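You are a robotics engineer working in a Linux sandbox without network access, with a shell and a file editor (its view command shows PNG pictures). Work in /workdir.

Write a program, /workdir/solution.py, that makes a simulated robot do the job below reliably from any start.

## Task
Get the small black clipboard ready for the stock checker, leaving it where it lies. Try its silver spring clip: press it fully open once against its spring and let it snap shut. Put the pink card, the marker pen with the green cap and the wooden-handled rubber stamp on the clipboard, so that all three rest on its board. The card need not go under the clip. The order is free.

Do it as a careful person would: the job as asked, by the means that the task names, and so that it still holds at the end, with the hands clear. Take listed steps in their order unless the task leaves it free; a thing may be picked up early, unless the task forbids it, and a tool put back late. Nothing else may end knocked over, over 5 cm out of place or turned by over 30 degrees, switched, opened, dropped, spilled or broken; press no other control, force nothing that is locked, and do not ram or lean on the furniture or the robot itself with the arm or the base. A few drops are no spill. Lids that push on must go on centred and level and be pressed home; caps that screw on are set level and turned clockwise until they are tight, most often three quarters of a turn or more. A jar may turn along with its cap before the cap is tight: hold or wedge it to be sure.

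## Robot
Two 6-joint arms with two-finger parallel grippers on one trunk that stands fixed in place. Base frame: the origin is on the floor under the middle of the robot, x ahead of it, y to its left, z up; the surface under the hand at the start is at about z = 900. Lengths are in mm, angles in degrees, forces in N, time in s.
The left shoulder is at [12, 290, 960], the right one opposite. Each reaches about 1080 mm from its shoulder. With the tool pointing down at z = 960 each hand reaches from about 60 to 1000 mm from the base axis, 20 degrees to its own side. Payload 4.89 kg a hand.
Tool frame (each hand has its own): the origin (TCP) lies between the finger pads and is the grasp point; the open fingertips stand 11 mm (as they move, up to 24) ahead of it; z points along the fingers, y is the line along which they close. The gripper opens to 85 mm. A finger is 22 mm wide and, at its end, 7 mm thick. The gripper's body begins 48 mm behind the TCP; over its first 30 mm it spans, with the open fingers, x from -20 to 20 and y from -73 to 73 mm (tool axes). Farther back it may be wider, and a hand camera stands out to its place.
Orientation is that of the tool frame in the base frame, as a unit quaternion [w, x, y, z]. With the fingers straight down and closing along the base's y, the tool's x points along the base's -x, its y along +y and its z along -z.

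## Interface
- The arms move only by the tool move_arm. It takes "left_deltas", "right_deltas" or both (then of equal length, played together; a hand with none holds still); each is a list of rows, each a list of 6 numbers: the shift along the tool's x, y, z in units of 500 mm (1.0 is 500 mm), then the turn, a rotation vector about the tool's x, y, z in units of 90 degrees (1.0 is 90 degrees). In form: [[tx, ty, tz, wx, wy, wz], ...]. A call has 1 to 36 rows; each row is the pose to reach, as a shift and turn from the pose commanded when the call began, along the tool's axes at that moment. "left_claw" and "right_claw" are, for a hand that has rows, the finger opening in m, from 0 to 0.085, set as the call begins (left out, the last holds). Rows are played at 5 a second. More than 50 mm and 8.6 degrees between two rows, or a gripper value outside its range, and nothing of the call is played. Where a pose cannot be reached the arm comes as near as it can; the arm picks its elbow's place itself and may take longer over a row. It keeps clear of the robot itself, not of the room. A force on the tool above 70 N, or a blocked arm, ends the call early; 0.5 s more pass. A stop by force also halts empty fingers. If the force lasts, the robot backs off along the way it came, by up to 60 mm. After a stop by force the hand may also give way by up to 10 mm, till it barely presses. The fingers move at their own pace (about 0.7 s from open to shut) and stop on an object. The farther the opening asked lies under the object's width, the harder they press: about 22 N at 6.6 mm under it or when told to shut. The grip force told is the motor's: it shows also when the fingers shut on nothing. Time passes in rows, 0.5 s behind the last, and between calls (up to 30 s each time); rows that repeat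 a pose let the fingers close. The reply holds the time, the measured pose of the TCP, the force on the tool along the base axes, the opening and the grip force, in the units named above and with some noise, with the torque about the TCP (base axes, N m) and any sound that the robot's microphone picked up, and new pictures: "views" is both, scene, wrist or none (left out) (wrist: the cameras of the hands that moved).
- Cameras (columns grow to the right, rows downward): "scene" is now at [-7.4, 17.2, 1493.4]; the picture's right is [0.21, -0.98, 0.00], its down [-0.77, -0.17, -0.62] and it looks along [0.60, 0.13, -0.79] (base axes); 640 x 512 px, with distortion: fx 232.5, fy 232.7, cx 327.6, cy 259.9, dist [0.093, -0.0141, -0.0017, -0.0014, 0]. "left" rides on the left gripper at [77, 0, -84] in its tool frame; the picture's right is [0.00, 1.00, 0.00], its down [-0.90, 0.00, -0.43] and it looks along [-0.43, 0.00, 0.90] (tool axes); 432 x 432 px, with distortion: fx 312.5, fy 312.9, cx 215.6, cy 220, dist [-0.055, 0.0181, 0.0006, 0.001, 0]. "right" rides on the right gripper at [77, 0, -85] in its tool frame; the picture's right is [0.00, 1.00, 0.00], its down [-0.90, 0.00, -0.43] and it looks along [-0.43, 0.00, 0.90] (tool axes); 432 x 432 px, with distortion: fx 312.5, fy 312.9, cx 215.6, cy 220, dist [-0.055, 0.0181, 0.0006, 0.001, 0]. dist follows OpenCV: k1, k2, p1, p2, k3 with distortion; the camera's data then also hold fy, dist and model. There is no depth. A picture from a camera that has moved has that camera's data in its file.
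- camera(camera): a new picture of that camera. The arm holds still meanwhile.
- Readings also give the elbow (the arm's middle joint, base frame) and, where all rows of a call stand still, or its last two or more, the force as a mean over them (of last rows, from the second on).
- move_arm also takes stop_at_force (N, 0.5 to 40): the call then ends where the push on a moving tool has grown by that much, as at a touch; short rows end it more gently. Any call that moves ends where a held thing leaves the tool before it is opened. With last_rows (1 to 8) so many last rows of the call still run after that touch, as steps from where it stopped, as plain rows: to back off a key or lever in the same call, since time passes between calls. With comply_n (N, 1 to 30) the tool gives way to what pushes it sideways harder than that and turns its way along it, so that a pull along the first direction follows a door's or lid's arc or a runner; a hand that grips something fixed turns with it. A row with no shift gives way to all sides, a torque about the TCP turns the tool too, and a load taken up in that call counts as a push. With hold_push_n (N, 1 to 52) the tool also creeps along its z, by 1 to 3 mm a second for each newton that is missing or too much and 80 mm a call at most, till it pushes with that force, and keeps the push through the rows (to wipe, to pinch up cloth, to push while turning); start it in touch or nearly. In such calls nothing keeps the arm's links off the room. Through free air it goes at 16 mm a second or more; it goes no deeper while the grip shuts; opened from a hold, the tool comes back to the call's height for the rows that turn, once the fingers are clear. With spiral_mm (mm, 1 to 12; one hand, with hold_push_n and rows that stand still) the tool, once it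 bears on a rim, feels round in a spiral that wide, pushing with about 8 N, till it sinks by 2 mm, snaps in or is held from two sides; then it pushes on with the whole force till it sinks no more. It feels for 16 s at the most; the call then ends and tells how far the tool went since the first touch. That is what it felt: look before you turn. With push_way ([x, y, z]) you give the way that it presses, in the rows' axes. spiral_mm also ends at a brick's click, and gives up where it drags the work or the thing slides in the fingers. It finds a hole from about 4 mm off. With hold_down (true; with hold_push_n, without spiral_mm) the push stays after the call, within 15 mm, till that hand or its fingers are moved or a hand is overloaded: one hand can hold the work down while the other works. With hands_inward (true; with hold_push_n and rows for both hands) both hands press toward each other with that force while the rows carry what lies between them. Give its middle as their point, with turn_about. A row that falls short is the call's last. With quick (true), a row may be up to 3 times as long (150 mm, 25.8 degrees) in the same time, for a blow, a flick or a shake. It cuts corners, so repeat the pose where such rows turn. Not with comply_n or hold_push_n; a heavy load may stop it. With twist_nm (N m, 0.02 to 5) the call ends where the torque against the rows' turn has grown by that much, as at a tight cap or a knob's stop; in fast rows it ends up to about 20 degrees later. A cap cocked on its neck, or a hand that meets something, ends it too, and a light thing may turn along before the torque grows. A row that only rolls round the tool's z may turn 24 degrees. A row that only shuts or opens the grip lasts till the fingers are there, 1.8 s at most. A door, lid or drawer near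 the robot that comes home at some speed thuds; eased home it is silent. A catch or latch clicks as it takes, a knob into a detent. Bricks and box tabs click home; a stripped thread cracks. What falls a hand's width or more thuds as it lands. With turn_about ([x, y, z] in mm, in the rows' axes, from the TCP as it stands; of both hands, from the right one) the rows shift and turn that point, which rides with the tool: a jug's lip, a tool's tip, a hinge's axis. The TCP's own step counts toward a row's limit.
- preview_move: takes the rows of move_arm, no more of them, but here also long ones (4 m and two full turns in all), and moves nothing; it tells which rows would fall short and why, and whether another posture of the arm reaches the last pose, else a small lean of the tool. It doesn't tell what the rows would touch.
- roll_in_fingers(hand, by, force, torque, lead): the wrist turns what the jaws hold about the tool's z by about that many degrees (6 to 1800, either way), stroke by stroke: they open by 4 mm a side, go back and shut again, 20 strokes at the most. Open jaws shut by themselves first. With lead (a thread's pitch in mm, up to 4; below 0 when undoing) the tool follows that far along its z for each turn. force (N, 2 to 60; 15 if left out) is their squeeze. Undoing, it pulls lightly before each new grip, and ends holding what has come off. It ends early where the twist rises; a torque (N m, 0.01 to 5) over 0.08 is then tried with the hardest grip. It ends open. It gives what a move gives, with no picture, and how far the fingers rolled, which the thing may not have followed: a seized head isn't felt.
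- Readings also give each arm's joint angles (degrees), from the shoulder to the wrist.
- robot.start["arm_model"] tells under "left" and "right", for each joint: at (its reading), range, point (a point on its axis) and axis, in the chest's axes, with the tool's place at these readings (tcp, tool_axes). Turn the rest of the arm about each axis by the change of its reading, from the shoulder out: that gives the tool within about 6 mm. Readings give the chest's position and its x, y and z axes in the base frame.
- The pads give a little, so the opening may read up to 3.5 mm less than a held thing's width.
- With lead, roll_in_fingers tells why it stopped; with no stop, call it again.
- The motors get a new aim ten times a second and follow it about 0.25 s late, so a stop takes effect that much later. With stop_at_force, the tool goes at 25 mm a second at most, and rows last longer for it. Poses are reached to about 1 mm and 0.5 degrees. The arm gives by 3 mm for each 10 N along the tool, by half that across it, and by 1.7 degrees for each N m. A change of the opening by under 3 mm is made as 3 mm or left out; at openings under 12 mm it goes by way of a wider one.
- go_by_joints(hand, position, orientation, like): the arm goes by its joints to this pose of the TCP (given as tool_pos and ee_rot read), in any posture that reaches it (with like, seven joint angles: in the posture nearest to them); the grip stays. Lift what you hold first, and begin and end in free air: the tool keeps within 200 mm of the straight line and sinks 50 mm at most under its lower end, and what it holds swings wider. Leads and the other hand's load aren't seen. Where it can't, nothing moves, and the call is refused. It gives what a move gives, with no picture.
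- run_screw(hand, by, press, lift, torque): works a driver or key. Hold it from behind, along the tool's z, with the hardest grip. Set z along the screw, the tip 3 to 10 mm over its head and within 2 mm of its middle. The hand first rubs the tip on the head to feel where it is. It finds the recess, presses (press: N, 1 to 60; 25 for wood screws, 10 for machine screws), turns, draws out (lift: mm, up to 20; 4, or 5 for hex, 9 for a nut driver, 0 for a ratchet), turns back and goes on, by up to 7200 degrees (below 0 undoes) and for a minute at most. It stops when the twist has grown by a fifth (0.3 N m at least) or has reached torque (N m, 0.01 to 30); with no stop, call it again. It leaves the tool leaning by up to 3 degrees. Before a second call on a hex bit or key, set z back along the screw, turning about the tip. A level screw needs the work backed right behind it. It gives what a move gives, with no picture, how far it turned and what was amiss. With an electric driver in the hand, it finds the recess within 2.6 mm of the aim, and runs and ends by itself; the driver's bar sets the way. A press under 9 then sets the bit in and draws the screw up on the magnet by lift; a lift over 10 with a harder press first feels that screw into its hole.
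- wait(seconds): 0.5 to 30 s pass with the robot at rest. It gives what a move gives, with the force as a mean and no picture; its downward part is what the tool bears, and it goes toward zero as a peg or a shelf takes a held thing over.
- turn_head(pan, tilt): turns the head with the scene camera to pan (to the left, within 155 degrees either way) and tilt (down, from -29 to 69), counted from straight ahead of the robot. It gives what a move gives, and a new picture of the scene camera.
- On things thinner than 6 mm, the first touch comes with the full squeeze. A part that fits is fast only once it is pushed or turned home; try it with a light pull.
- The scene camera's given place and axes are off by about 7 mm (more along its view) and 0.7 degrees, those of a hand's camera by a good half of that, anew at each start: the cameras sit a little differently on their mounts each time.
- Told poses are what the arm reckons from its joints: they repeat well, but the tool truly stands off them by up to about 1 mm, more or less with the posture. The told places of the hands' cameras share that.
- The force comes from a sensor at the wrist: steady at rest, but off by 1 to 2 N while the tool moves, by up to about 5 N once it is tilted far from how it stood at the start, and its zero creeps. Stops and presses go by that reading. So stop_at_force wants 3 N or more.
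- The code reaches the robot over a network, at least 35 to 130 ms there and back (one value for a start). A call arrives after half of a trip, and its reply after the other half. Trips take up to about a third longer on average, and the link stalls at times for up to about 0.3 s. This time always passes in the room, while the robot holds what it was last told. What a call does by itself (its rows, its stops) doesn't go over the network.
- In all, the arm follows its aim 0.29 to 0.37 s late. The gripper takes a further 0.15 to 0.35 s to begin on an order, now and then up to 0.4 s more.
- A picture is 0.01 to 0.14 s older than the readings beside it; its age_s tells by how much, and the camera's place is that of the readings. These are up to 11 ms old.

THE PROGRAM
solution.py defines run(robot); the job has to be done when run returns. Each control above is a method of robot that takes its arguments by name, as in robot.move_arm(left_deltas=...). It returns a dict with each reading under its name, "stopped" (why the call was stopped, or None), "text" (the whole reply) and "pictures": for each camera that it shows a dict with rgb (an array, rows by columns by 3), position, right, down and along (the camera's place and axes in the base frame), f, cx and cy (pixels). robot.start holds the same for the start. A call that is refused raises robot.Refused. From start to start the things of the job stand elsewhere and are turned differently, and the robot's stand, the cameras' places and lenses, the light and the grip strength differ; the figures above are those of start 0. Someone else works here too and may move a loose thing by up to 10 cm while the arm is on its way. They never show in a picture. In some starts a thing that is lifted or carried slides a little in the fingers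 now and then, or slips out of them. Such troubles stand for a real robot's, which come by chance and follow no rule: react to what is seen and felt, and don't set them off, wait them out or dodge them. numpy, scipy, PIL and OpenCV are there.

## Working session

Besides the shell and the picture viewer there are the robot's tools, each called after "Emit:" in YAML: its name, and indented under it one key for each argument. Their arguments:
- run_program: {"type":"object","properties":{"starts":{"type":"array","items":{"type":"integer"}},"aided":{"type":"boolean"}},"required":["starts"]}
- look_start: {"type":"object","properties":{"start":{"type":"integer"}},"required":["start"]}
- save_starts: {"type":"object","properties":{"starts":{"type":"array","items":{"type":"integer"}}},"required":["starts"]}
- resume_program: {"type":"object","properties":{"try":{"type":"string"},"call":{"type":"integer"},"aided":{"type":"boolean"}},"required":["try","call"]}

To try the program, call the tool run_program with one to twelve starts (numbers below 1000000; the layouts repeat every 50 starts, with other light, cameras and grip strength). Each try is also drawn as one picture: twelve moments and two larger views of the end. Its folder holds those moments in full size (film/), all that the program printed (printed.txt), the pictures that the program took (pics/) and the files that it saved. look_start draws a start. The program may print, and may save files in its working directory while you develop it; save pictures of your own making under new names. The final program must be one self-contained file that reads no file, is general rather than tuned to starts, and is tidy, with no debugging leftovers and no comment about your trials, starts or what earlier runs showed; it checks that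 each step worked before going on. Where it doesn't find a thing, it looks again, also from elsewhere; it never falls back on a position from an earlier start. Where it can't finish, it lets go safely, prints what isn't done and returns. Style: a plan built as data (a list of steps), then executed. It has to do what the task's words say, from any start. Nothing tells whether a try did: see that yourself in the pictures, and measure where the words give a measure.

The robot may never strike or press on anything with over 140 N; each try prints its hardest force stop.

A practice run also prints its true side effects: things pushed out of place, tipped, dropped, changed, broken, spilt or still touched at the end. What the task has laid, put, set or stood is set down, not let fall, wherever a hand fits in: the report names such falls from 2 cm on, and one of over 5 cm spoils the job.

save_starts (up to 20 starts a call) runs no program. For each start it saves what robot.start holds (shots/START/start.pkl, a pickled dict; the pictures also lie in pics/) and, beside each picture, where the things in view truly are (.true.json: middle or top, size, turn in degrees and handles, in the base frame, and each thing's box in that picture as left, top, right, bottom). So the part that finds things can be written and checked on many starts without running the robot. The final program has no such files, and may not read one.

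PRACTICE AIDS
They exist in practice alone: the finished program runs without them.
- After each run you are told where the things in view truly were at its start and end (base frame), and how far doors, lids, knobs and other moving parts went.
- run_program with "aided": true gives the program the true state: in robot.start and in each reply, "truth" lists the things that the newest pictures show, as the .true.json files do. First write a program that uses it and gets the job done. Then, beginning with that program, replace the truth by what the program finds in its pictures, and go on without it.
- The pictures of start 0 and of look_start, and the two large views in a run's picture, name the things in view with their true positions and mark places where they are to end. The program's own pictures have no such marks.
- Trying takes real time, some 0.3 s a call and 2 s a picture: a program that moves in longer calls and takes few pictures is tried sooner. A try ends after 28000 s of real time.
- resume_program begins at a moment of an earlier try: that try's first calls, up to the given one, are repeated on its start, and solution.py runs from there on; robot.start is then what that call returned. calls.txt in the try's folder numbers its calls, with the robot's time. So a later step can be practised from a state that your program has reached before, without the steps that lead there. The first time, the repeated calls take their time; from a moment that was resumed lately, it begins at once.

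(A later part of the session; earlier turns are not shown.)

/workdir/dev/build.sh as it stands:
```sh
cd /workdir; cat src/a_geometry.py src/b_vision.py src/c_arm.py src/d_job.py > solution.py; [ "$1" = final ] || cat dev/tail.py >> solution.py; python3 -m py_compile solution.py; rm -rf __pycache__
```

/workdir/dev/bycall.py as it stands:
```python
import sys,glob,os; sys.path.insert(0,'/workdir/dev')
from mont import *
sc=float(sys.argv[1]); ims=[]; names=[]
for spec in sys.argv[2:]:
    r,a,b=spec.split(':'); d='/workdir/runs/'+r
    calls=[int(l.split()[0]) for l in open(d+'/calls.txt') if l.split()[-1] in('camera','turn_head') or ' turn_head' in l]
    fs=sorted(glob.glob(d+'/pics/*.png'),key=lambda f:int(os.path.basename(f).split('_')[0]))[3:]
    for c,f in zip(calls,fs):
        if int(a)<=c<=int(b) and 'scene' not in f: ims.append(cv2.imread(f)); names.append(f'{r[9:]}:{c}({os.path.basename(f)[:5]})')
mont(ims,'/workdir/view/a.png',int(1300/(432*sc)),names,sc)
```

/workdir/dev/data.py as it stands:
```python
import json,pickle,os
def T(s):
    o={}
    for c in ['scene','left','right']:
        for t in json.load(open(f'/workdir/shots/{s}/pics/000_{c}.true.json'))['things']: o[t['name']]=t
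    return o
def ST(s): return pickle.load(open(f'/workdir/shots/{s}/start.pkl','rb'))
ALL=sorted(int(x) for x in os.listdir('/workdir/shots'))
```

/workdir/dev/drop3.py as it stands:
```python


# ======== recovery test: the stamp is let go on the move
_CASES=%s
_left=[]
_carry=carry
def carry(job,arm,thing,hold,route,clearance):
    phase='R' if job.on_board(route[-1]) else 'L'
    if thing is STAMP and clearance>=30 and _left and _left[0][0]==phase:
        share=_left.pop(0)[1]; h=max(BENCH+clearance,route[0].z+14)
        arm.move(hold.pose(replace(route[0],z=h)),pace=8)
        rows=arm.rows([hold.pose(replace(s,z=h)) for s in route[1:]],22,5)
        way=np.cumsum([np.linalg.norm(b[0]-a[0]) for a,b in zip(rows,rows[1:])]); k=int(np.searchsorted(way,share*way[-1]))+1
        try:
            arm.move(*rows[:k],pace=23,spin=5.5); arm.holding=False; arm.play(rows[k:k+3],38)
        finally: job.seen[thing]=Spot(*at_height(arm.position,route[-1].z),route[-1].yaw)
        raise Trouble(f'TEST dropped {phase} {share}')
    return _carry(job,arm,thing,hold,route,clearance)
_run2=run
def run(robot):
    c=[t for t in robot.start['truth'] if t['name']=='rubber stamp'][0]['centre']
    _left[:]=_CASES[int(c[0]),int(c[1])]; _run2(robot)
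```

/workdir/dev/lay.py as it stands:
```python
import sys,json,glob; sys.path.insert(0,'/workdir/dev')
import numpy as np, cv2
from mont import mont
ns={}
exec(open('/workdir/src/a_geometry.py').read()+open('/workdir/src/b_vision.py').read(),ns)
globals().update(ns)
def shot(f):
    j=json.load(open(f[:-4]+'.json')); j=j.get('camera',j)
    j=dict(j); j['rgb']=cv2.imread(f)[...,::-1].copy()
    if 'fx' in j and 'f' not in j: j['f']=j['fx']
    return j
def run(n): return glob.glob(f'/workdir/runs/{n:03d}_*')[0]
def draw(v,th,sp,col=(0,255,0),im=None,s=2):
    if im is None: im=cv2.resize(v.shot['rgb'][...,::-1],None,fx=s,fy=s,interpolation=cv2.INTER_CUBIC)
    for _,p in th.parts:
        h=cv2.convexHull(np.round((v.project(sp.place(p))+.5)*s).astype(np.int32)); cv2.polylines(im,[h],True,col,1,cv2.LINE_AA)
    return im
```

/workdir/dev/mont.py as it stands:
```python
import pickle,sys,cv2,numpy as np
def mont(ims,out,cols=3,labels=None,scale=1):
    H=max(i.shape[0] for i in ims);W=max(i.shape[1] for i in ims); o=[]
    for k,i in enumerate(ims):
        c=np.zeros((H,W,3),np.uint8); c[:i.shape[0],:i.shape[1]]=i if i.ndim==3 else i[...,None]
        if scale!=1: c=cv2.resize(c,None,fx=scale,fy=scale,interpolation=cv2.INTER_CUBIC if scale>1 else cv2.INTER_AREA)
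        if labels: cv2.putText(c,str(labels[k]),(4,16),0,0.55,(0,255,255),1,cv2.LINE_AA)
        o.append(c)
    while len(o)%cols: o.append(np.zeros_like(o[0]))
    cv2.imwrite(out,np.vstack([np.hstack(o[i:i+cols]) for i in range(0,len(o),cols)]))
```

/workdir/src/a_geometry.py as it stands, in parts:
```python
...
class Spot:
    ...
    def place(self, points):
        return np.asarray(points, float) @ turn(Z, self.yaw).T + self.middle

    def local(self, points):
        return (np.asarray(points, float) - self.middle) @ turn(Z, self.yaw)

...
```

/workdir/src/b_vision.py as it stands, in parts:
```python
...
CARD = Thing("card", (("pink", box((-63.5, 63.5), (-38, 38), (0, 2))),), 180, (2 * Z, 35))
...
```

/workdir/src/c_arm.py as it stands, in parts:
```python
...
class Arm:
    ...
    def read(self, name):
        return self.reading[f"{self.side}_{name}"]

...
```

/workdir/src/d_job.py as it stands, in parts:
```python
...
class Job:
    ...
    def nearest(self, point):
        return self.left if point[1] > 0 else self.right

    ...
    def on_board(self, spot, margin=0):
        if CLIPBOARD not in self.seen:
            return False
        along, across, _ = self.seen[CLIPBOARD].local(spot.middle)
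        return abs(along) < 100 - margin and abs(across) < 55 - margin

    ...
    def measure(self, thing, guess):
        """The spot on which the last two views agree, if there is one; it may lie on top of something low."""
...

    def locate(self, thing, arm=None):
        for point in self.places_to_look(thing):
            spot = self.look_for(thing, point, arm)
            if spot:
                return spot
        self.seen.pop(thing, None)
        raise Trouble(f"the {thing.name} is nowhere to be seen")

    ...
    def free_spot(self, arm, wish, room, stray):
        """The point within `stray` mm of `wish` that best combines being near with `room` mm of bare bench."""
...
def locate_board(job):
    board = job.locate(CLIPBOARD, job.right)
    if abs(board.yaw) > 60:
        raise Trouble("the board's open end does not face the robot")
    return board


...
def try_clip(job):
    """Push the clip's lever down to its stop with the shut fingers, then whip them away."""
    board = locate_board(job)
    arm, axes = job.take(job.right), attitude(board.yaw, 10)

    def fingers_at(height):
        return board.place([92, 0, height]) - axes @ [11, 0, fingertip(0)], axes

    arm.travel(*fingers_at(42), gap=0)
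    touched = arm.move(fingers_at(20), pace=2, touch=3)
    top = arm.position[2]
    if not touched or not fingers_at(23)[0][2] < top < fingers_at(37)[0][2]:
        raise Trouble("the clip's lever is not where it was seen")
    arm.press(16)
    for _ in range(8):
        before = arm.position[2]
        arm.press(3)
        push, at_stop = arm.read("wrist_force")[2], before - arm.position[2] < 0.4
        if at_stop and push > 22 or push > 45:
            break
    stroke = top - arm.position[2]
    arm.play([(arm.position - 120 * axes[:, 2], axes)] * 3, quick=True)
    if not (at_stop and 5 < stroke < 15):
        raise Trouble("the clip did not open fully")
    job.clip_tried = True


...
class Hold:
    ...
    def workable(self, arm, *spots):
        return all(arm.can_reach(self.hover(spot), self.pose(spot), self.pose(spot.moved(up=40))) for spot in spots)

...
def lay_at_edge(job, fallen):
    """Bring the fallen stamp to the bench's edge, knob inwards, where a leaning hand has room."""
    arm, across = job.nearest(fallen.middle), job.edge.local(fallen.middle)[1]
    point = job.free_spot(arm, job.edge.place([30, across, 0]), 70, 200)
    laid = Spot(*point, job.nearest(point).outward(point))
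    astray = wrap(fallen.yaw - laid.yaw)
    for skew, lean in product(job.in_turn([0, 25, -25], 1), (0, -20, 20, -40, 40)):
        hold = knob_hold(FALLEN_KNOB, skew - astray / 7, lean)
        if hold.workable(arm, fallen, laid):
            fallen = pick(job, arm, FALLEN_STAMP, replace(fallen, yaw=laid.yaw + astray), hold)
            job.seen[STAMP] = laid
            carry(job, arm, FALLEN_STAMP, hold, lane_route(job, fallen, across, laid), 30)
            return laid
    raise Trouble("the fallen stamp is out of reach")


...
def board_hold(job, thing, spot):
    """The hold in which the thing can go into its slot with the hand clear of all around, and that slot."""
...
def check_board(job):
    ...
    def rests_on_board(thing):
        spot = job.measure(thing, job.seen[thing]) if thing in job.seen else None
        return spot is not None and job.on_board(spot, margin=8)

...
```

View /workdir/view/b.png

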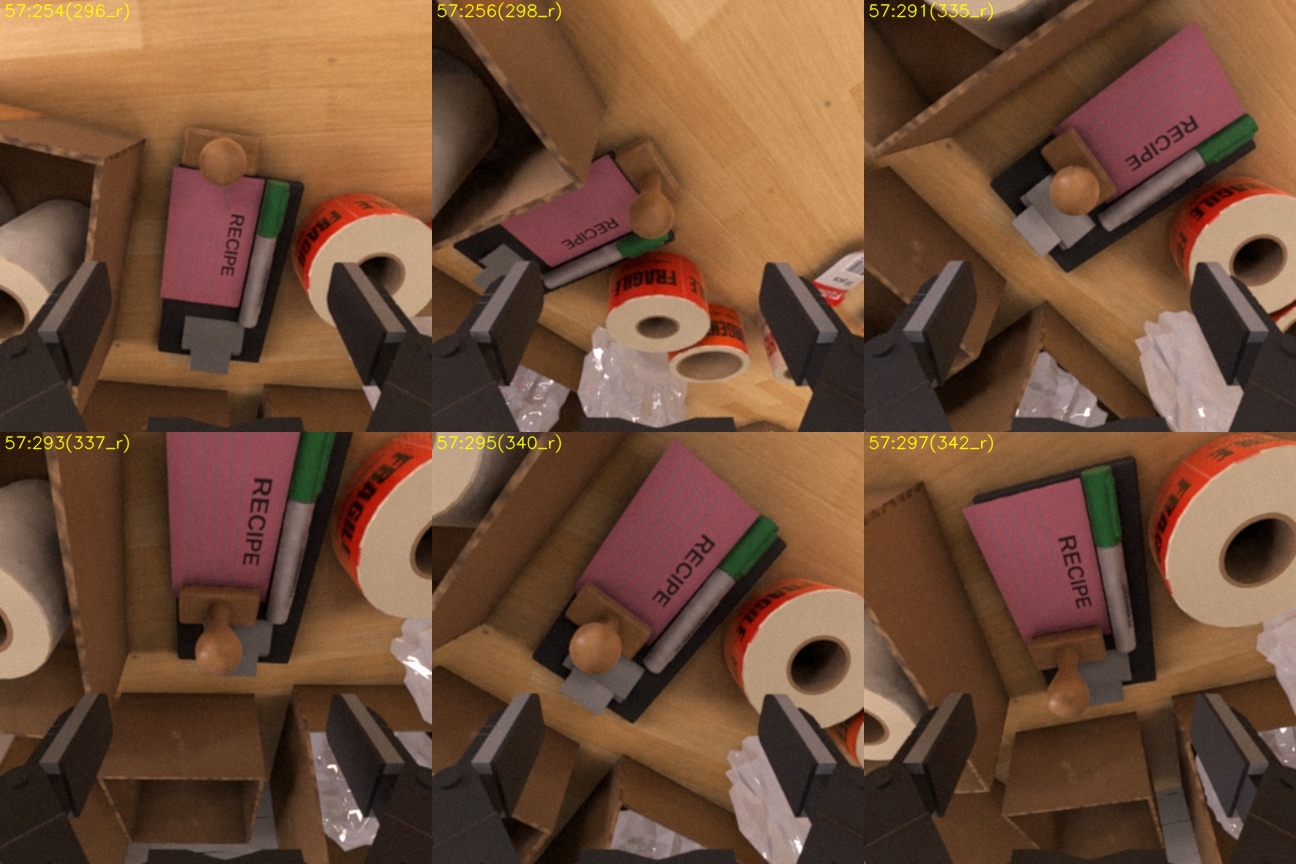

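```bash
cd /workdir && python3 - <<'E'
p='src/d_job.py'; s=open(p).read()
def rep(a,b):
    global s
    assert s.count(a)==1,a
    s=s.replace(a,b)
rep('''    def locate(self, thing, arm=None):''','''    def measure_again(self, thing):
        """The thing's spot, if the last two views show it about where it was."""
        return self.measure(thing, self.seen[thing]) if thing in self.seen else None

    def locate(self, thing, arm=None):''')
rep('''    """Bring the fallen stamp to the bench's edge, knob inwards, where a leaning hand has room."""
    arm, across = job.nearest(fallen.middle), job.edge.local(fallen.middle)[1]
    point = job.free_spot(arm, job.edge.place([30, across, 0]), 70, 200)
''','''    """Lay the fallen stamp, knob inwards, near the bench's edge between the arms, where a leaning hand has room."""
    arm, across = job.nearest(fallen.middle), job.edge.local(fallen.middle)[1]
    point = job.free_spot(arm, job.edge.place([85, np.clip(fallen.y, -50, 50) - job.edge.y, 0]), 70, 130)
''')
rep('''    board = locate_board(job)
    hold, goal = board_hold(job, thing, spot)
    if not hold.workable(arm, spot, goal):''','''    board = locate_board(job)
    job.measure_again(CARD)
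    hold, goal = board_hold(job, thing, spot)
    if not hold.workable(arm, spot, goal):''')
rep('''        spot = job.measure(thing, job.seen[thing]) if thing in job.seen else None
        return spot is not None and job.on_board(spot, margin=8)''','''        spot = job.measure_again(thing)
        return spot is not None and job.on_board(spot, margin=20 if thing is CARD else 8)''')
open(p,'w').write(s)
E
cat dev/mkdrop.py; awk 'length>120' src/*.py
```

```text
import sys; sys.path.insert(0,'/workdir/dev')
import data,os
cases=eval(sys.argv[1]); C={}
for s,c in cases.items():
    p=data.T(s%50)['rubber stamp']['centre']; C[int(p[0]),int(p[1])]=c
os.system('sh /workdir/dev/build.sh')
open('/workdir/solution.py','a').write(open('/workdir/dev/'+(sys.argv[2] if len(sys.argv)>2 else 'drop2.py')).read()%repr(C))
```

```bash
cd /workdir && python3 dev/mkdrop.py "{57:[('R',.45)],63:[('R',.6)],68:[('L',.35),('R',.5)],20:[('R',.7)],22:[('L',.25),('R',.62)],55:[('L',.3),('R',.8)],59:[('L',.2),('R',.55)],24:[('L',.42),('R',.66)]}" drop3.py && tail -5 solution.py | cut -c1-150
```

```text
    return _carry(job,arm,thing,hold,route,clearance)
_run2=run
def run(robot):
    c=[t for t in robot.start['truth'] if t['name']=='rubber stamp'][0]['centre']
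    _left[:]=_CASES[int(c[0]),int(c[1])]; _run2(robot)
```

Emit:
run_program:
  starts: [57,63,68,20,22,55,59,24]
  aided: true

```text
start 57: the program ran to its end; ended at 562 s after 286 calls; force stops 0; side effects: none; picture: runs/037_start57/film.png
truly, at the start (base frame, mm): small clipboard clip middle [859.0, -191.0, 920.0], turned to -0.0 degrees (shut 0.0, open 25.0); index card middle [496.0, -36.0, 901.0], turned -18.0 degrees; small clipboard middle [785.0, -175.0, 909.0], turned -102.0 degrees; marker pen middle [630.0, 327.0, 908.0], turned 0.0 degrees; rubber stamp middle [784.0, 387.0, 939.0], turned 131.0 degrees; white label roll middle [743.0, -319.0, 958.0], turned -90.0 degrees; sachet middle [564.0, 186.0, 908.0]; marker cap middle [630.0, 272.0, 910.0], turned 0.0 degrees; white label roll middle [707.0, -403.0, 958.0], turned -90.0 degrees; low open carton middle [730.0, -362.0, 952.0], turned -107.0 degrees; label roll middle [688.0, 110.0, 937.0], turned -80.0 degrees; sachet middle [594.0, 76.0, 908.0]; label roll middle [765.0, -55.0, 929.0], turned -70.0 degrees; handwritten note middle [555.0, -565.0, 900.0], its own corners [[520.0, -491.0, 901.0], [492.0, -618.0, 900.0], [590.0, -639.0, 900.0], [617.0, -512.0, 900.0]], 100% lying open; label roll middle [778.0, 55.0, 929.0], turned -20.0 degrees
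truly, at the end (base frame, mm): small clipboard clip middle [859.0, -190.0, 920.0], turned to -0.0 degrees (shut 0.0, open 25.0); index card middle [747.0, -185.0, 913.0], turned -11.0 degrees; small clipboard middle [785.0, -175.0, 909.0], turned -102.0 degrees; marker pen middle [771.0, -137.0, 920.0], turned -102.0 degrees; rubber stamp middle [784.0, -195.0, 953.0], turned 78.0 degrees; handwritten note middle [555.0, -565.0, 900.0], its own corners [[520.0, -491.0, 901.0], [492.0, -618.0, 900.0], [590.0, -639.0, 900.0], [617.0, -512.0, 900.0]], 100% lying open; white label roll middle [707.0, -403.0, 958.0], turned -90.0 degrees; marker cap middle [502.0, 800.0, 910.0], turned -90.0 degrees; low open carton middle [730.0, -362.0, 952.0], turned -107.0 degrees; sachet middle [564.0, 186.0, 908.0]; white label roll middle [743.0, -319.0, 958.0], turned -90.0 degrees; marker pen middle [557.0, 800.0, 908.0], turned -90.0 degrees
truly, parts that move: small clipboard clip turns from 0 (shut) to 25 (open) degrees: -0 at the start, -0 to 25 on the way, -0 at the end; tape gun pressure roller turns from 0 (shut) to 360 (open) degrees: -0 at the start, -0 to -0 on the way, -0 at the end
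bring the stamp over: it slipped out of the fingers
put the stamp on the board: TEST dropped R 0.45
put the stamp on the board: it slipped out of the fingers
The clipboard is ready.

start 63: the program ran to its end; ended at 771 s after 442 calls; force stops 0; side effects: none; picture: runs/037_start63/film.png
truly, at the start (base frame, mm): small clipboard clip middle [859.0, -291.0, 920.0], turned to -0.0 degrees (shut 0.0, open 25.0); index card middle [498.0, -299.0, 901.0], turned -97.0 degrees; small clipboard middle [785.0, -275.0, 909.0], turned -102.0 degrees; marker pen middle [630.0, 227.0, 908.0], turned 0.0 degrees; rubber stamp middle [694.0, 129.0, 939.0], turned -62.0 degrees; sachet middle [564.0, 86.0, 908.0]; sachet middle [594.0, -24.0, 908.0]; marker cap middle [630.0, 172.0, 910.0], turned 0.0 degrees; label roll middle [688.0, 10.0, 937.0], turned -80.0 degrees; white label roll middle [743.0, -419.0, 958.0], turned -90.0 degrees; white label roll middle [707.0, -503.0, 958.0], turned -90.0 degrees; low open carton middle [730.0, -462.0, 952.0], turned -107.0 degrees; label roll middle [765.0, -155.0, 929.0], turned -70.0 degrees; label roll middle [778.0, -45.0, 929.0], turned -20.0 degrees
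truly, at the end (base frame, mm): small clipboard clip middle [857.0, -290.0, 920.0], turned to -0.0 degrees (shut 0.0, open 25.0); index card middle [726.0, -282.0, 913.0], turned 168.0 degrees; small clipboard middle [783.0, -275.0, 909.0], turned -102.0 degrees; marker pen middle [769.0, -239.0, 920.0], turned -102.0 degrees; rubber stamp middle [808.0, -296.0, 951.0], turned -102.0 degrees; marker cap middle [502.0, 700.0, 910.0], turned -90.0 degrees; handwritten note middle [555.0, -665.0, 900.0], its own corners [[520.0, -591.0, 901.0], [493.0, -718.0, 900.0], [590.0, -739.0, 900.0], [617.0, -612.0, 900.0]], 100% lying open; white label roll middle [707.0, -503.0, 958.0], turned -90.0 degrees; marker pen middle [557.0, 700.0, 908.0], turned -90.0 degrees; low open carton middle [730.0, -462.0, 952.0], turned -107.0 degrees; white label roll middle [743.0, -419.0, 958.0], turned -90.0 degrees
truly, parts that move: small clipboard clip turns from 0 (shut) to 25 (open) degrees: -0 at the start, -0 to 25 on the way, -0 at the end; tape gun pressure roller turns from 0 (shut) to 360 (open) degrees: -0 at the start, -0 to -0 on the way, -0 at the end; tape gun tape roll turns from 0 (shut) to 360 (open) degrees: 0.1 at the start, 0.1 to 0.1 on the way, 0.1 at the end; order box short right flap turns from 0 (shut) to 190 (open) degrees: 102 at the start, 102 to 102 on the way, 102 at the end
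put the stamp on the board: TEST dropped R 0.6
put the stamp on the board: the stamp is nowhere to be seen
The clipboard is ready.

start 68: the program ran to its end; ended at 711 s after 354 calls; force stops 0; side effects: none; picture: runs/037_start68/film.png
truly, at the start (base frame, mm): small clipboard clip middle [809.0, -191.0, 920.0], turned to -0.0 degrees (shut 0.0, open 25.0); index card middle [515.0, -115.0, 901.0], turned 71.0 degrees; small clipboard middle [735.0, -175.0, 909.0], turned -102.0 degrees; marker pen middle [580.0, 327.0, 908.0], turned 0.0 degrees; rubber stamp middle [690.0, 298.0, 939.0], turned 15.0 degrees; white label roll middle [693.0, -319.0, 958.0], turned -90.0 degrees; white label roll middle [657.0, -403.0, 958.0], turned -90.0 degrees; low open carton middle [680.0, -362.0, 952.0], turned -107.0 degrees; marker cap middle [580.0, 272.0, 910.0], turned 0.0 degrees; sachet middle [514.0, 186.0, 908.0]; label roll middle [715.0, -55.0, 929.0], turned -70.0 degrees; label roll middle [638.0, 110.0, 937.0], turned -80.0 degrees; sachet middle [544.0, 76.0, 908.0]; label roll middle [728.0, 55.0, 929.0], turned -20.0 degrees; handwritten note middle [505.0, -565.0, 900.0], its own corners [[470.0, -491.0, 901.0], [442.0, -618.0, 900.0], [540.0, -639.0, 900.0], [567.0, -512.0, 900.0]], 100% lying open; wad of clear bags middle [840.0, 53.0, 963.0]
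truly, at the end (base frame, mm): small clipboard clip middle [816.0, -191.0, 920.0], turned to -0.0 degrees (shut 0.0, open 25.0); index card middle [681.0, -181.0, 913.0], turned -12.0 degrees; small clipboard middle [742.0, -176.0, 909.0], turned -102.0 degrees; marker pen middle [726.0, -139.0, 920.0], turned -102.0 degrees; rubber stamp middle [766.0, -198.0, 951.0], turned 78.0 degrees; handwritten note middle [505.0, -565.0, 900.0], its own corners [[470.0, -491.0, 901.0], [442.0, -618.0, 900.0], [540.0, -639.0, 900.0], [567.0, -512.0, 900.0]], 100% lying open; white label roll middle [657.0, -403.0, 958.0], turned -90.0 degrees; low open carton middle [680.0, -362.0, 952.0], turned -107.0 degrees; white label roll middle [693.0, -319.0, 958.0], turned -90.0 degrees; sachet middle [507.0, 189.0, 905.0]; marker cap middle [452.0, 800.0, 910.0], turned -90.0 degrees; marker pen middle [507.0, 800.0, 908.0], turned -90.0 degrees
truly, parts that move: small clipboard clip turns from 0 (shut) to 25 (open) degrees: -0 at the start, -0 to 25 on the way, -0 at the end; tape gun pressure roller turns from 0 (shut) to 360 (open) degrees: -0 at the start, -0 to -0 on the way, -0 at the end
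bring the stamp over: TEST dropped L 0.35
put the stamp on the board: TEST dropped R 0.5
The clipboard is ready.

start 20: the program ran to its end; ended at 538 s after 267 calls; force stops 0; side effects: none; picture: runs/037_start20/film.png
truly, at the start (base frame, mm): small clipboard clip middle [809.0, -191.0, 920.0], turned to -0.0 degrees (shut 0.0, open 25.0); index card middle [425.0, -17.0, 901.0], turned -87.0 degrees; small clipboard middle [735.0, -175.0, 909.0], turned -102.0 degrees; marker pen middle [580.0, 327.0, 908.0], turned 0.0 degrees; rubber stamp middle [670.0, 359.0, 939.0], turned -134.0 degrees; sachet middle [514.0, 186.0, 908.0]; marker cap middle [580.0, 272.0, 910.0], turned 0.0 degrees; label roll middle [638.0, 110.0, 937.0], turned -80.0 degrees; sachet middle [544.0, 76.0, 908.0]; white label roll middle [693.0, -319.0, 958.0], turned -90.0 degrees; label roll middle [715.0, -55.0, 929.0], turned -70.0 degrees; low open carton middle [680.0, -362.0, 952.0], turned -107.0 degrees; white label roll middle [657.0, -403.0, 958.0], turned -90.0 degrees; label roll middle [728.0, 55.0, 929.0], turned -20.0 degrees; wad of clear bags middle [840.0, 53.0, 963.0]
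truly, at the end (base frame, mm): small clipboard clip middle [807.0, -190.0, 920.0], turned to -0.0 degrees (shut 0.0, open 25.0); index card middle [686.0, -185.0, 913.0], turned 167.0 degrees; small clipboard middle [733.0, -175.0, 909.0], turned -102.0 degrees; marker pen middle [718.0, -139.0, 920.0], turned -102.0 degrees; rubber stamp middle [722.0, -195.0, 953.0], turned -102.0 degrees; handwritten note middle [505.0, -565.0, 900.0], its own corners [[470.0, -491.0, 901.0], [443.0, -618.0, 900.0], [540.0, -639.0, 900.0], [567.0, -512.0, 900.0]], 100% lying open; white label roll middle [657.0, -403.0, 958.0], turned -90.0 degrees; low open carton middle [680.0, -362.0, 952.0], turned -107.0 degrees; white label roll middle [693.0, -319.0, 958.0], turned -90.0 degrees; sachet middle [511.0, 175.0, 908.0]; marker pen middle [507.0, 800.0, 908.0], turned -90.0 degrees
truly, parts that move: small clipboard clip turns from 0 (shut) to 25 (open) degrees: -0 at the start, -0 to 25 on the way, -0 at the end; tape gun pressure roller turns from 0 (shut) to 360 (open) degrees: -0 at the start, -0 to -0 on the way, -0 at the end
bring the stamp over: it slipped out of the fingers
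bring the stamp over: it slipped out of the fingers
put the stamp on the board: TEST dropped R 0.7
The clipboard is ready.

start 22: the program ran to its end; ended at 494 s after 248 calls; force stops 0; side effects: none; picture: runs/037_start22/film.png
truly, at the start (base frame, mm): small clipboard clip middle [809.0, -241.0, 920.0], turned to -0.0 degrees (shut 0.0, open 25.0); index card middle [525.0, -185.0, 901.0], turned -88.0 degrees; small clipboard middle [735.0, -225.0, 909.0], turned -102.0 degrees; marker pen middle [580.0, 277.0, 908.0], turned 0.0 degrees; rubber stamp middle [699.0, 453.0, 939.0], turned -42.0 degrees; marker cap middle [580.0, 222.0, 910.0], turned 0.0 degrees; sachet middle [514.0, 136.0, 908.0]; label roll middle [638.0, 60.0, 937.0], turned -80.0 degrees; sachet middle [544.0, 26.0, 908.0]; white label roll middle [693.0, -369.0, 958.0], turned -90.0 degrees; label roll middle [715.0, -105.0, 929.0], turned -70.0 degrees; low open carton middle [680.0, -412.0, 952.0], turned -107.0 degrees; label roll middle [728.0, 5.0, 929.0], turned -20.0 degrees; white label roll middle [657.0, -453.0, 958.0], turned -90.0 degrees; wad of clear bags middle [840.0, 3.0, 963.0]; handwritten note middle [505.0, -615.0, 900.0], its own corners [[469.0, -541.0, 901.0], [442.0, -668.0, 900.0], [540.0, -689.0, 900.0], [567.0, -562.0, 900.0]], 100% lying open
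truly, at the end (base frame, mm): small clipboard clip middle [808.0, -241.0, 920.0], turned to -0.0 degrees (shut 0.0, open 25.0); index card middle [714.0, -237.0, 913.0], turned 171.0 degrees; small clipboard middle [734.0, -225.0, 909.0], turned -102.0 degrees; marker pen middle [721.0, -187.0, 920.0], turned -102.0 degrees; rubber stamp middle [750.0, -250.0, 953.0], turned -104.0 degrees; handwritten note middle [505.0, -615.0, 900.0], its own corners [[469.0, -541.0, 901.0], [442.0, -668.0, 900.0], [540.0, -689.0, 900.0], [567.0, -562.0, 900.0]], 100% lying open; white label roll middle [657.0, -453.0, 958.0], turned -90.0 degrees; low open carton middle [680.0, -412.0, 952.0], turned -107.0 degrees; marker cap middle [452.0, 750.0, 910.0], turned -90.0 degrees; white label roll middle [693.0, -369.0, 958.0], turned -90.0 degrees; marker pen middle [507.0, 750.0, 908.0], turned -90.0 degrees; sachet middle [514.0, 136.0, 908.0]
truly, parts that move: small clipboard clip turns from 0 (shut) to 25 (open) degrees: -0 at the start, -0 to 25 on the way, -0 at the end; tape gun pressure roller turns from 0 (shut) to 360 (open) degrees: -0 at the start, -0 to -0 on the way, -0 at the end; tape gun tape roll turns from 0 (shut) to 360 (open) degrees: 0.1 at the start, 0.1 to 0.1 on the way, 0.1 at the end
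bring the stamp over: TEST dropped L 0.25
put the stamp on the board: TEST dropped R 0.62
The clipboard is ready.

start 55: the program ran to its end; ended at 551 s after 296 calls; force stops 0; side effects: none; picture: runs/037_start55/film.png
truly, at the start (base frame, mm): small clipboard clip middle [909.0, -191.0, 920.0], turned to -0.0 degrees (shut 0.0, open 25.0); index card middle [642.0, -119.0, 901.0], turned 113.0 degrees; small clipboard middle [835.0, -175.0, 909.0], turned -102.0 degrees; marker pen middle [680.0, 327.0, 908.0], turned 0.0 degrees; rubber stamp middle [739.0, 452.0, 939.0], turned -4.0 degrees; marker cap middle [680.0, 272.0, 910.0], turned 0.0 degrees; sachet middle [614.0, 186.0, 908.0]; label roll middle [738.0, 110.0, 937.0], turned -80.0 degrees; sachet middle [644.0, 76.0, 908.0]; white label roll middle [793.0, -319.0, 958.0], turned -90.0 degrees; white label roll middle [757.0, -403.0, 958.0], turned -90.0 degrees; low open carton middle [780.0, -362.0, 952.0], turned -107.0 degrees; label roll middle [828.0, 55.0, 929.0], turned -20.0 degrees; label roll middle [815.0, -55.0, 929.0], turned -70.0 degrees; handwritten note middle [605.0, -565.0, 900.0], its own corners [[570.0, -491.0, 901.0], [542.0, -618.0, 900.0], [640.0, -639.0, 900.0], [667.0, -512.0, 900.0]], 100% lying open; wad of clear bags middle [940.0, 53.0, 963.0]
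truly, at the end (base frame, mm): small clipboard clip middle [907.0, -190.0, 920.0], turned to -0.0 degrees (shut 0.0, open 25.0); index card middle [783.0, -183.0, 913.0], turned 167.0 degrees; small clipboard middle [834.0, -175.0, 909.0], turned -102.0 degrees; marker pen middle [820.0, -140.0, 920.0], turned -102.0 degrees; rubber stamp middle [861.0, -200.0, 951.0], turned -102.0 degrees; handwritten note middle [605.0, -565.0, 900.0], its own corners [[570.0, -491.0, 901.0], [542.0, -618.0, 900.0], [640.0, -639.0, 900.0], [667.0, -512.0, 900.0]], 100% lying open; white label roll middle [757.0, -403.0, 958.0], turned -90.0 degrees; marker cap middle [552.0, 800.0, 910.0], turned -90.0 degrees; sachet middle [614.0, 186.0, 908.0]
truly, parts that move: small clipboard clip turns from 0 (shut) to 25 (open) degrees: -0 at the start, -0 to 25 on the way, -0 at the end; tape gun pressure roller turns from 0 (shut) to 360 (open) degrees: -0 at the start, -0 to -0 on the way, -0 at the end
bring the stamp over: it slipped out of the fingers
put the marker on the board: it slipped out of the fingers
put the stamp on the board: TEST dropped R 0.8
put the stamp on the board: the stamp is not in its place on the board
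put the stamp on the board: the stamp is not in its place on the board
The clipboard is ready.

start 59: the program crashed; ended at 504 s after 262 calls; force stops 0; side effects: none; picture: runs/037_start59/film.png
truly, at the start (base frame, mm): small clipboard clip middle [909.0, -241.0, 920.0], turned to -0.0 degrees (shut 0.0, open 25.0); index card middle [635.0, -135.0, 901.0], turned -108.0 degrees; small clipboard middle [835.0, -225.0, 909.0], turned -102.0 degrees; marker pen middle [680.0, 277.0, 908.0], turned 0.0 degrees; rubber stamp middle [1031.0, 344.0, 939.0], turned 169.0 degrees; sachet middle [614.0, 136.0, 908.0]; marker cap middle [680.0, 222.0, 910.0], turned 0.0 degrees; sachet middle [644.0, 26.0, 908.0]; label roll middle [738.0, 60.0, 937.0], turned -80.0 degrees; label roll middle [828.0, 5.0, 929.0], turned -20.0 degrees; handwritten note middle [605.0, -615.0, 900.0], its own corners [[570.0, -541.0, 901.0], [543.0, -668.0, 900.0], [640.0, -689.0, 900.0], [667.0, -562.0, 900.0]], 100% lying open; label roll middle [815.0, -105.0, 929.0], turned -70.0 degrees
truly, at the end (base frame, mm): small clipboard clip middle [908.0, -241.0, 920.0], turned to -0.0 degrees (shut 0.0, open 25.0); index card middle [796.0, -233.0, 913.0], turned 170.0 degrees; small clipboard middle [834.0, -225.0, 909.0], turned -102.0 degrees; marker pen middle [820.0, -188.0, 920.0], turned -102.0 degrees; rubber stamp middle [771.0, -229.0, 953.0], turned 79.0 degrees; marker cap middle [767.0, -176.0, 922.0], turned -102.0 degrees; white label roll middle [793.0, -369.0, 958.0], turned -90.0 degrees; label roll middle [815.0, -105.0, 929.0], turned -70.0 degrees; low open carton middle [780.0, -412.0, 952.0], turned -107.0 degrees; white label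 roll middle [757.0, -453.0, 958.0], turned -90.0 degrees; label roll middle [828.0, 5.0, 929.0], turned -20.0 degrees; sachet middle [644.0, 26.0, 908.0]; label roll middle [738.0, 60.0, 937.0], turned -80.0 degrees; wad of clear bags middle [940.0, 3.0, 963.0]; small open carton middle [1065.0, -315.0, 950.0], turned -99.0 degrees; marker cap middle [552.0, 750.0, 910.0], turned -90.0 degrees
truly, parts that move: small clipboard clip turns from 0 (shut) to 25 (open) degrees: -0 at the start, -0 to 25 on the way, -0 at the end; tape gun pressure roller turns from 0 (shut) to 360 (open) degrees: -0 at the start, -0 to -0 on the way, -0 at the end; tape gun tape roll turns from 0 (shut) to 360 (open) degrees: 0.1 at the start, 0.1 to 0.1 on the way, 0.1 at the end
bring the stamp over: TEST dropped L 0.2
put the stamp on the board: TEST dropped R 0.55
put the stamp on the board: the clipboard is nowhere to be seen
Traceback (most recent call last):
  File "solution.py", line 1306, in run
    _left[:]=_CASES[int(c[0]),int(c[1])]; _run2(robot)
                                          ~~~~~^^^^^^^
  File "solution.py", line 1282, in run
    try: _run(_R[0])
         ~~~~^^^^^^^
  File "solution.py", line 1197, in run
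    if not perform(job, step) and step.vital:
           ~~~~~~~^^^^^^^^^^^
  File "solution.py", line 1278, in perform
    _log(_R[0].n,_R[0].clock,step.name); return _perform(job,step)
                                                ~~~~~~~~^^^^^^^^^^
  File "solution.py", line 1186, in perform
    step.action(job, *step.arguments)
    ~~~~~~~~~~~^^^^^^^^^^^^^^^^^^^^^^
  File "solution.py", line 1123, in put_on_board
    arm, spot = job.right, bring_over(job, thing)
                           ~~~~~~~~~~^^^^^^^^^^^^
  File "solution.py", line 1076, in bring_over
    if job.edge.local(spot.middle)[1] > front_of_board(job) + RELAY[thing] + 70 and not job.on_board(spot):
                                        ~~~~~~~~~~~~~~^^^^^
  File "solution.py", line 973, in front_of_board
    return job.edge.local(job.seen[CLIPBOARD].place([-100, 0, 0]))[1]
                          ~~~~~~~~^^^^^^^^^^^
KeyError: Thing(name='clipboard', parts=(('board', array([[-99.5, -54.5,   2. ],
       [-99.5, -54.5,  11. ],
       [-99.5,  54.5,   2. ],
       [-99.5,  54.5,  11. ],
       [ 99.5, -54.5,   2. ],
       [ 99.5, -54.5,  11. ],
       [ 99.5,  54.5,   2. ],
       [ 99.5,  54.5,  11. ]])), ('board', array([[ 78., -20.,  23.],
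       [ 78.,  20.,  23.],
       [ 99., -20.,  31.],
       [ 99.,  20.,  31.]]))), period=360, blob=(array([ 0.,  0., 12.]), 50))

start 24: the program ran to its end; ended at 800 s after 382 calls; force stops 0; side effects: none; picture: runs/037_start24/film.png
truly, at the start (base frame, mm): small clipboard clip middle [909.0, -241.0, 920.0], turned to -0.0 degrees (shut 0.0, open 25.0); index card middle [632.0, -160.0, 901.0], turned 84.0 degrees; small clipboard middle [835.0, -225.0, 909.0], turned -102.0 degrees; marker pen middle [680.0, 277.0, 908.0], turned 0.0 degrees; rubber stamp middle [1017.0, 356.0, 939.0], turned 180.0 degrees; sachet middle [614.0, 136.0, 908.0]; marker cap middle [680.0, 222.0, 910.0], turned 0.0 degrees; white label roll middle [793.0, -369.0, 958.0], turned -90.0 degrees; sachet middle [644.0, 26.0, 908.0]; white label roll middle [757.0, -453.0, 958.0], turned -90.0 degrees; label roll middle [738.0, 60.0, 937.0], turned -80.0 degrees; low open carton middle [780.0, -412.0, 952.0], turned -107.0 degrees; label roll middle [815.0, -105.0, 929.0], turned -70.0 degrees
truly, at the end (base frame, mm): small clipboard clip middle [908.0, -240.0, 920.0], turned to -0.0 degrees (shut 0.0, open 25.0); index card middle [774.0, -231.0, 913.0], turned -12.0 degrees; small clipboard middle [834.0, -225.0, 909.0], turned -102.0 degrees; marker pen middle [822.0, -187.0, 920.0], turned -102.0 degrees; rubber stamp middle [857.0, -247.0, 951.0], turned -101.0 degrees; handwritten note middle [605.0, -615.0, 900.0], its own corners [[569.0, -541.0, 901.0], [542.0, -668.0, 900.0], [640.0, -689.0, 900.0], [667.0, -562.0, 900.0]], 100% lying open; marker cap middle [552.0, 750.0, 910.0], turned -90.0 degrees; white label roll middle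 [757.0, -453.0, 958.0], turned -90.0 degrees; marker pen middle [607.0, 750.0, 908.0], turned -90.0 degrees; low open carton middle [780.0, -412.0, 952.0], turned -107.0 degrees
truly, parts that move: small clipboard clip turns from 0 (shut) to 25 (open) degrees: -0 at the start, -0 to 25 on the way, -0 at the end; tape gun pressure roller turns from 0 (shut) to 360 (open) degrees: -0 at the start, -0 to -0 on the way, -0 at the end; tape gun tape roll turns from 0 (shut) to 360 (open) degrees: 0.1 at the start, 0.1 to 0.1 on the way, 0.1 at the end
bring the stamp over: TEST dropped L 0.42
bring the stamp over: it slipped out of the fingers
put the stamp on the board: TEST dropped R 0.66
put the stamp on the board: it slipped out of the fingers
The clipboard is ready.
```

```bash
cd /workdir && for s in 59 63 68 55; do echo == $s; grep "TEST dropped R" -B3 -A45 runs/037_start$s/log.txt | cut -c1-130 | grep -v "^  File\|^    [ ~a-z]*[~^a-z]\|^  *\[" ; done
```

```text
== 59
   214 confirm stamp d [ 0.2 -0.5] 0.2 0.92 0.92 err(1.2,-1.1,0.0,0.0)
   216 confirm stamp d [-0.  -0.3] 0.2 0.85 0.85 err(1.2,-1.4,0.0,0.2)
     217 grip 0 [ 596.1 -300.5  964.4] 31.2 25.0
## put the stamp on the board: TEST dropped R 0.55
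   226 measure stamp (772.6,-228.6,912.0,79.2) [0.96, 0.82] err(1.6,0.4,-2.0,0.2)
## put the stamp on the board: the clipboard is nowhere to be seen
   262 measure stamp (771.4,-229.0,915.8,79.5) [0.94, 0.89] err(0.4,0.0,1.8,0.5)
Traceback (most recent call last):
KeyError: Thing(name='clipboard', parts=(('board', array([[-99.5, -54.5,   2. ],

== 63
   208 confirm stamp d [-0.2  1.3] 1.0 0.89 0.89 err(1.2,-0.5,0.0,-0.2)
   210 confirm stamp d [-0.5  0.6] 1.5 0.82 0.82 err(0.8,0.1,0.0,1.2)
     211 grip 0 [ 539.7 -349.8  963.9] 31.2 42.2
## put the stamp on the board: TEST dropped R 0.6
   228 measure fallen stamp None [0.42, 0.3] 
   245 measure stamp None [0.47, 0.18] 
   249 measure stamp None [0.47, 0.14] 
   253 measure stamp None [0.49, 0.16] 
   259 measure stamp None [0.47, 0.17] 
   263 measure stamp None [0.48, 0.13] 
   267 measure stamp None [0.49, 0.16] 
   292 measure stamp None [0.44, 0.23] 
   315 measure stamp None [0.46, 0.23] 
   319 measure stamp None [0.46, 0.28] 
## put the stamp on the board: the stamp is nowhere to be seen
   366 measure fallen stamp (725.9,-281.7,912.0,-11.8) [0.77, 0.67] 
   free [524. -50. 900.] [ 512. -110.  900.]
   371 confirm fallen stamp d [-0.8  1.1] 0.5 0.73 0.73 
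   373 confirm fallen stamp d [0.8 1.1] 1.2 0.62 0.62 
     374 grip 0 [ 747.9 -285.5  944.1] 33.2 39.9
     378 grip 43 [531.5 -96.9 929.9] 43.1 0.2
   383 confirm fallen stamp d [ 0.  -8.7] 10.2 0.68 0.68 
   385 confirm fallen stamp d [-0.3  0.4] -1.0 0.6 0.6 
     386 grip 0 [534.  -97.2 929.4] 30.4 41.3
     391 grip 42 [ 504.3 -126.4  967.3] 42.8 0.1
   397 measure stamp (515.6,-117.1,900.0,-45.8) [0.87, 0.89] err(0.6,-0.1,0.0,0.2)
   free [ 539.  -349.5  900. ] [ 539.  -349.5  900. ]
   lane aside 0
   403 confirm stamp d [0.4 1.3] 1.0 0.95 0.95 err(0.9,1.2,0.0,1.2)
   405 confirm stamp d [0.2 0.2] -0.2 0.81 0.81 err(1.1,1.4,0.0,1.0)
     406 grip 0 [ 515.9 -115.1  964.2] 30.8 41.0
     410 grip 43 [ 539.5 -349.1  964.1] 42.8 0.1
   417 measure stamp (540.5,-350.9,900.0,-54.2) [0.81, 0.82] err(1.5,-0.9,0.0,-0.2)
   421 measure clipboard (783.1,-275.6,900.0,-12.2) [0.97, 0.97] err(0.1,-0.6,0.0,-0.2)
   421 measure card (725.4,-282.5,912.0,-11.8) [0.86, 0.94] err(-0.6,-0.5,0.0,0.2)
   424 confirm stamp d [ 0.6 -1.1] -0.2 0.77 0.77 err(2.0,-2.0,0.0,-0.5)
   426 confirm stamp d [ 1.4 -0.9] 0.5 0.81 0.81 err(3.4,-2.9,0.0,0.0)
     427 grip 0 [ 541.2 -351.8  964.3] 31.2 42.6
     431 grip 43 [ 807.4 -299.1  976.4] 43.5 0.0
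   437 measure stamp (808.1,-297.1,912.0,78.8) [0.85, 0.79] err(0.1,-1.1,0.0,0.8)
437 761.8 check the board
   441 measure clipboard (782.9,-275.7,900.0,-12.5) [0.91, 0.91] err(-0.1,-0.7,0.0,-0.5)
   441 measure card (725.7,-282.3,912.0,-11.8) [0.87, 0.91] err(-0.3,-0.3,0.0,0.2)
   441 measure marker (762.7,-238.2,912.0,-12.2) [0.9, 0.86] err(0.8,-0.7,0.0,0.3)
   441 measure stamp (809.3,-298.0,912.0,77.2) [0.84, 0.76] err(1.3,-2.0,0.0,-0.8)
## The clipboard is ready.
end 442 770.8 cpu 29
== 68
   256 confirm stamp d [ 0.8 -0.7] -0.2 0.93 0.93 err(1.7,-0.5,0.0,-0.8)
   258 confirm stamp d [-0.3  0.4] 0.2 0.86 0.86 err(1.4,-0.0,0.0,-0.5)
     259 grip 0 [ 497.8 -252.4  963.8] 31.2 26.3
## put the stamp on the board: TEST dropped R 0.5
   270 measure stamp None [0.57, 0.4] 
   274 measure stamp None [0.59, 0.32] 
   278 measure fallen stamp (617.8,-166.6,909.8,-14.0) [0.81, 0.76] 
   free [478.1 -49.3 900. ] [478.1 -49.3 900. ]
   283 confirm fallen stamp d [-0.9  0.3] -1.2 0.76 0.76 
   285 confirm fallen stamp d [0.9 0.3] -0.8 0.65 0.65 
     286 grip 0 [ 639.  -173.   940.8] 30.8 26.2
     290 grip 43 [495.2 -33.4 926.9] 43.2 0.0
   295 confirm fallen stamp d [-1.3 -0.4] -2.8 0.72 0.72 
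   297 confirm fallen stamp d [0.2 0.2] 0.2 0.67 0.67 
     298 grip 0 [500.6 -30.4 929.7] 30.5 26.4
     303 grip 42 [467.7 -57.2 967.4] 43.2 0.0
   309 measure stamp (479.0,-49.2,900.0,-51.2) [0.95, 0.94] err(1.0,-0.2,0.0,-0.2)
   free [ 494.9 -250.4  900. ] [ 494.9 -250.4  900. ]
   lane aside 0
   315 confirm stamp d [-0.5  1.2] 1.8 0.88 0.88 err(0.5,1.0,0.0,1.5)
   317 confirm stamp d [-0.8  1. ] 0.0 0.82 0.82 err(-0.3,1.9,0.0,1.5)
     318 grip 0 [478.7 -48.2 964.3] 31.2 25.6
     322 grip 43 [ 494.8 -250.6  964.4] 43.5 0.1
   329 measure stamp (495.3,-251.6,900.0,-62.5) [0.94, 0.94] err(1.3,-0.6,0.0,-0.5)
   333 measure clipboard (742.0,-176.4,900.0,-12.0) [0.98, 0.98] err(0.0,-0.4,0.0,0.0)
   333 measure card (681.2,-181.1,912.0,-11.5) [0.95, 0.93] err(0.2,-0.1,0.0,0.5)
   336 confirm stamp d [ 0.6 -0.3] 1.0 0.92 0.92 err(1.9,-0.9,0.0,0.5)
   338 confirm stamp d [0. 0.] -1.5 0.86 0.86 err(1.9,-0.9,0.0,-1.0)
     339 grip 0 [ 496.4 -252.1  964.8] 31.2 25.9
     343 grip 43 [ 765.  -199.5  976.9] 43.5 0.0
   349 measure stamp (766.3,-197.4,912.0,78.2) [0.87, 0.84] err(0.3,0.6,0.0,0.2)
349 701.7 check the board
   353 measure clipboard (742.3,-176.5,900.0,-11.8) [0.94, 0.96] err(0.3,-0.5,0.0,0.2)
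   353 measure card (681.6,-180.5,912.0,-11.2) [0.93, 0.95] err(0.6,0.5,0.0,0.8)
   353 measure marker (721.2,-137.4,912.0,-11.8) [0.83, 0.79] err(2.4,0.1,0.0,-0.0)
   353 measure stamp (766.8,-198.5,912.0,77.2) [0.89, 0.85] err(0.8,-0.5,0.0,-0.8)
## The clipboard is ready.
end 354 710.7 cpu 18
== 55
   229 confirm stamp d [ 0.8 -1.3] -0.2 0.89 0.89 err(0.6,-0.4,0.0,-0.2)
   231 confirm stamp d [-0.8  1. ] 1.8 0.81 0.81 err(-0.1,0.6,0.0,1.5)
     232 grip 0 [ 595.  -251.8  964.3] 31.2 32.1
## put the stamp on the board: TEST dropped R 0.8
   241 measure stamp (835.0,-189.9,912.0,78.8) [0.82, 0.8] err(2.0,1.1,-2.0,-2.2)
   245 measure clipboard (832.3,-174.6,900.0,-12.0) [0.89, 0.88] err(-1.7,0.4,0.0,0.0)
   245 measure card (781.9,-182.2,912.0,-12.5) [0.86, 0.84] err(-1.1,0.8,0.0,0.5)
   248 confirm stamp d [-2.   1.7] 2.0 0.88 0.88 err(0.0,2.8,-2.0,-0.2)
   250 confirm stamp d [0.  1.5] -0.5 0.77 0.77 err(0.0,4.3,-2.0,-0.8)
     251 grip 0 [ 833.2 -189.   976.6] 31.2 32.4
     255 grip 43 [ 860.9 -199.   974.7] 43.2 0.0
   261 measure stamp (861.8,-200.5,912.0,76.0) [0.81, 0.79] err(0.8,0.5,0.0,-2.0)
## put the stamp on the board: the stamp is not in its place on the board
   266 measure stamp (861.4,-200.5,912.0,76.5) [0.84, 0.75] err(0.4,0.5,0.0,-1.5)
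   270 measure clipboard (832.7,-174.7,900.0,-12.2) [0.89, 0.97] err(-1.3,0.3,0.0,-0.2)
   270 measure card (782.6,-182.4,912.0,-12.5) [0.91, 0.95] err(-0.4,0.6,0.0,0.5)
   273 confirm stamp d [-0.8  1. ] 1.2 0.83 0.83 err(-0.3,1.4,0.0,-0.2)
   275 confirm stamp d [-0.   2.3] 0.8 0.7 0.7 err(-0.3,3.8,0.0,0.5)
     276 grip 0 [ 860.4 -199.7  976.4] 31.2 32.1
     280 grip 43 [ 860.7 -199.1  976.5] 43.2 0.1
   286 measure stamp (861.8,-200.0,912.0,76.8) [0.84, 0.76] err(0.8,-0.0,0.0,-1.2)
## put the stamp on the board: the stamp is not in its place on the board
   291 measure stamp (862.3,-199.6,912.0,76.2) [0.82, 0.79] err(1.3,0.4,0.0,-1.8)
291 541.9 check the board
   295 measure clipboard (832.6,-174.6,900.0,-12.5) [0.85, 0.97] err(-1.4,0.4,0.0,-0.5)
   295 measure card (782.4,-182.3,912.0,-12.5) [0.91, 0.95] err(-0.6,0.7,0.0,0.5)
   295 measure marker (814.0,-138.6,912.0,-12.0) [0.91, 0.83] err(1.2,-0.1,0.0,-0.5)
   295 measure stamp (862.6,-200.9,912.0,76.0) [0.8, 0.74] err(1.6,-0.9,0.0,-2.0)
## The clipboard is ready.
end 296 550.9 cpu 17
```

```bash
cd /workdir && python3 dev/bycall.py 0.75 037_start59:222:236 037_start63:216:230 037_start63:362:366 037_start55:259:261; cat dev/rv.py; cat dev/data.py | head -30
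```

```text
import sys,re; sys.path.insert(0,'/workdir/dev')
from lay import *
def views(n,s):
    d=f'/workdir/runs/{n:03d}_start{s}'; log=open(d+'/log.txt').read()
    c=[np.array(eval(m))[:6] for m in re.findall(r'calib (\[.*?\])',log)]
    m={'left':c[0],'right':c[-1]}; P={'left':Palette(),'right':Palette()}; V={}
    for f in sorted(glob.glob(d+'/pics/*t.png'))[2:]:
        k,cam=f.split('/')[-1][:-4].split('_'); v=View(shot(f),P[cam],m[cam]); v.cam=cam; V[k]=v
    return V
def g(v,k): return cv2.cvtColor((np.clip(v.layers[k],0,1)*255).astype(np.uint8),cv2.COLOR_GRAY2BGR)
import json,pickle,os
def T(s):
    o={}
    for c in ['scene','left','right']:
        for t in json.load(open(f'/workdir/shots/{s}/pics/000_{c}.true.json'))['things']: o[t['name']]=t
    return o
def ST(s): return pickle.load(open(f'/workdir/shots/{s}/start.pkl','rb'))
ALL=sorted(int(x) for x in os.listdir('/workdir/shots'))
```

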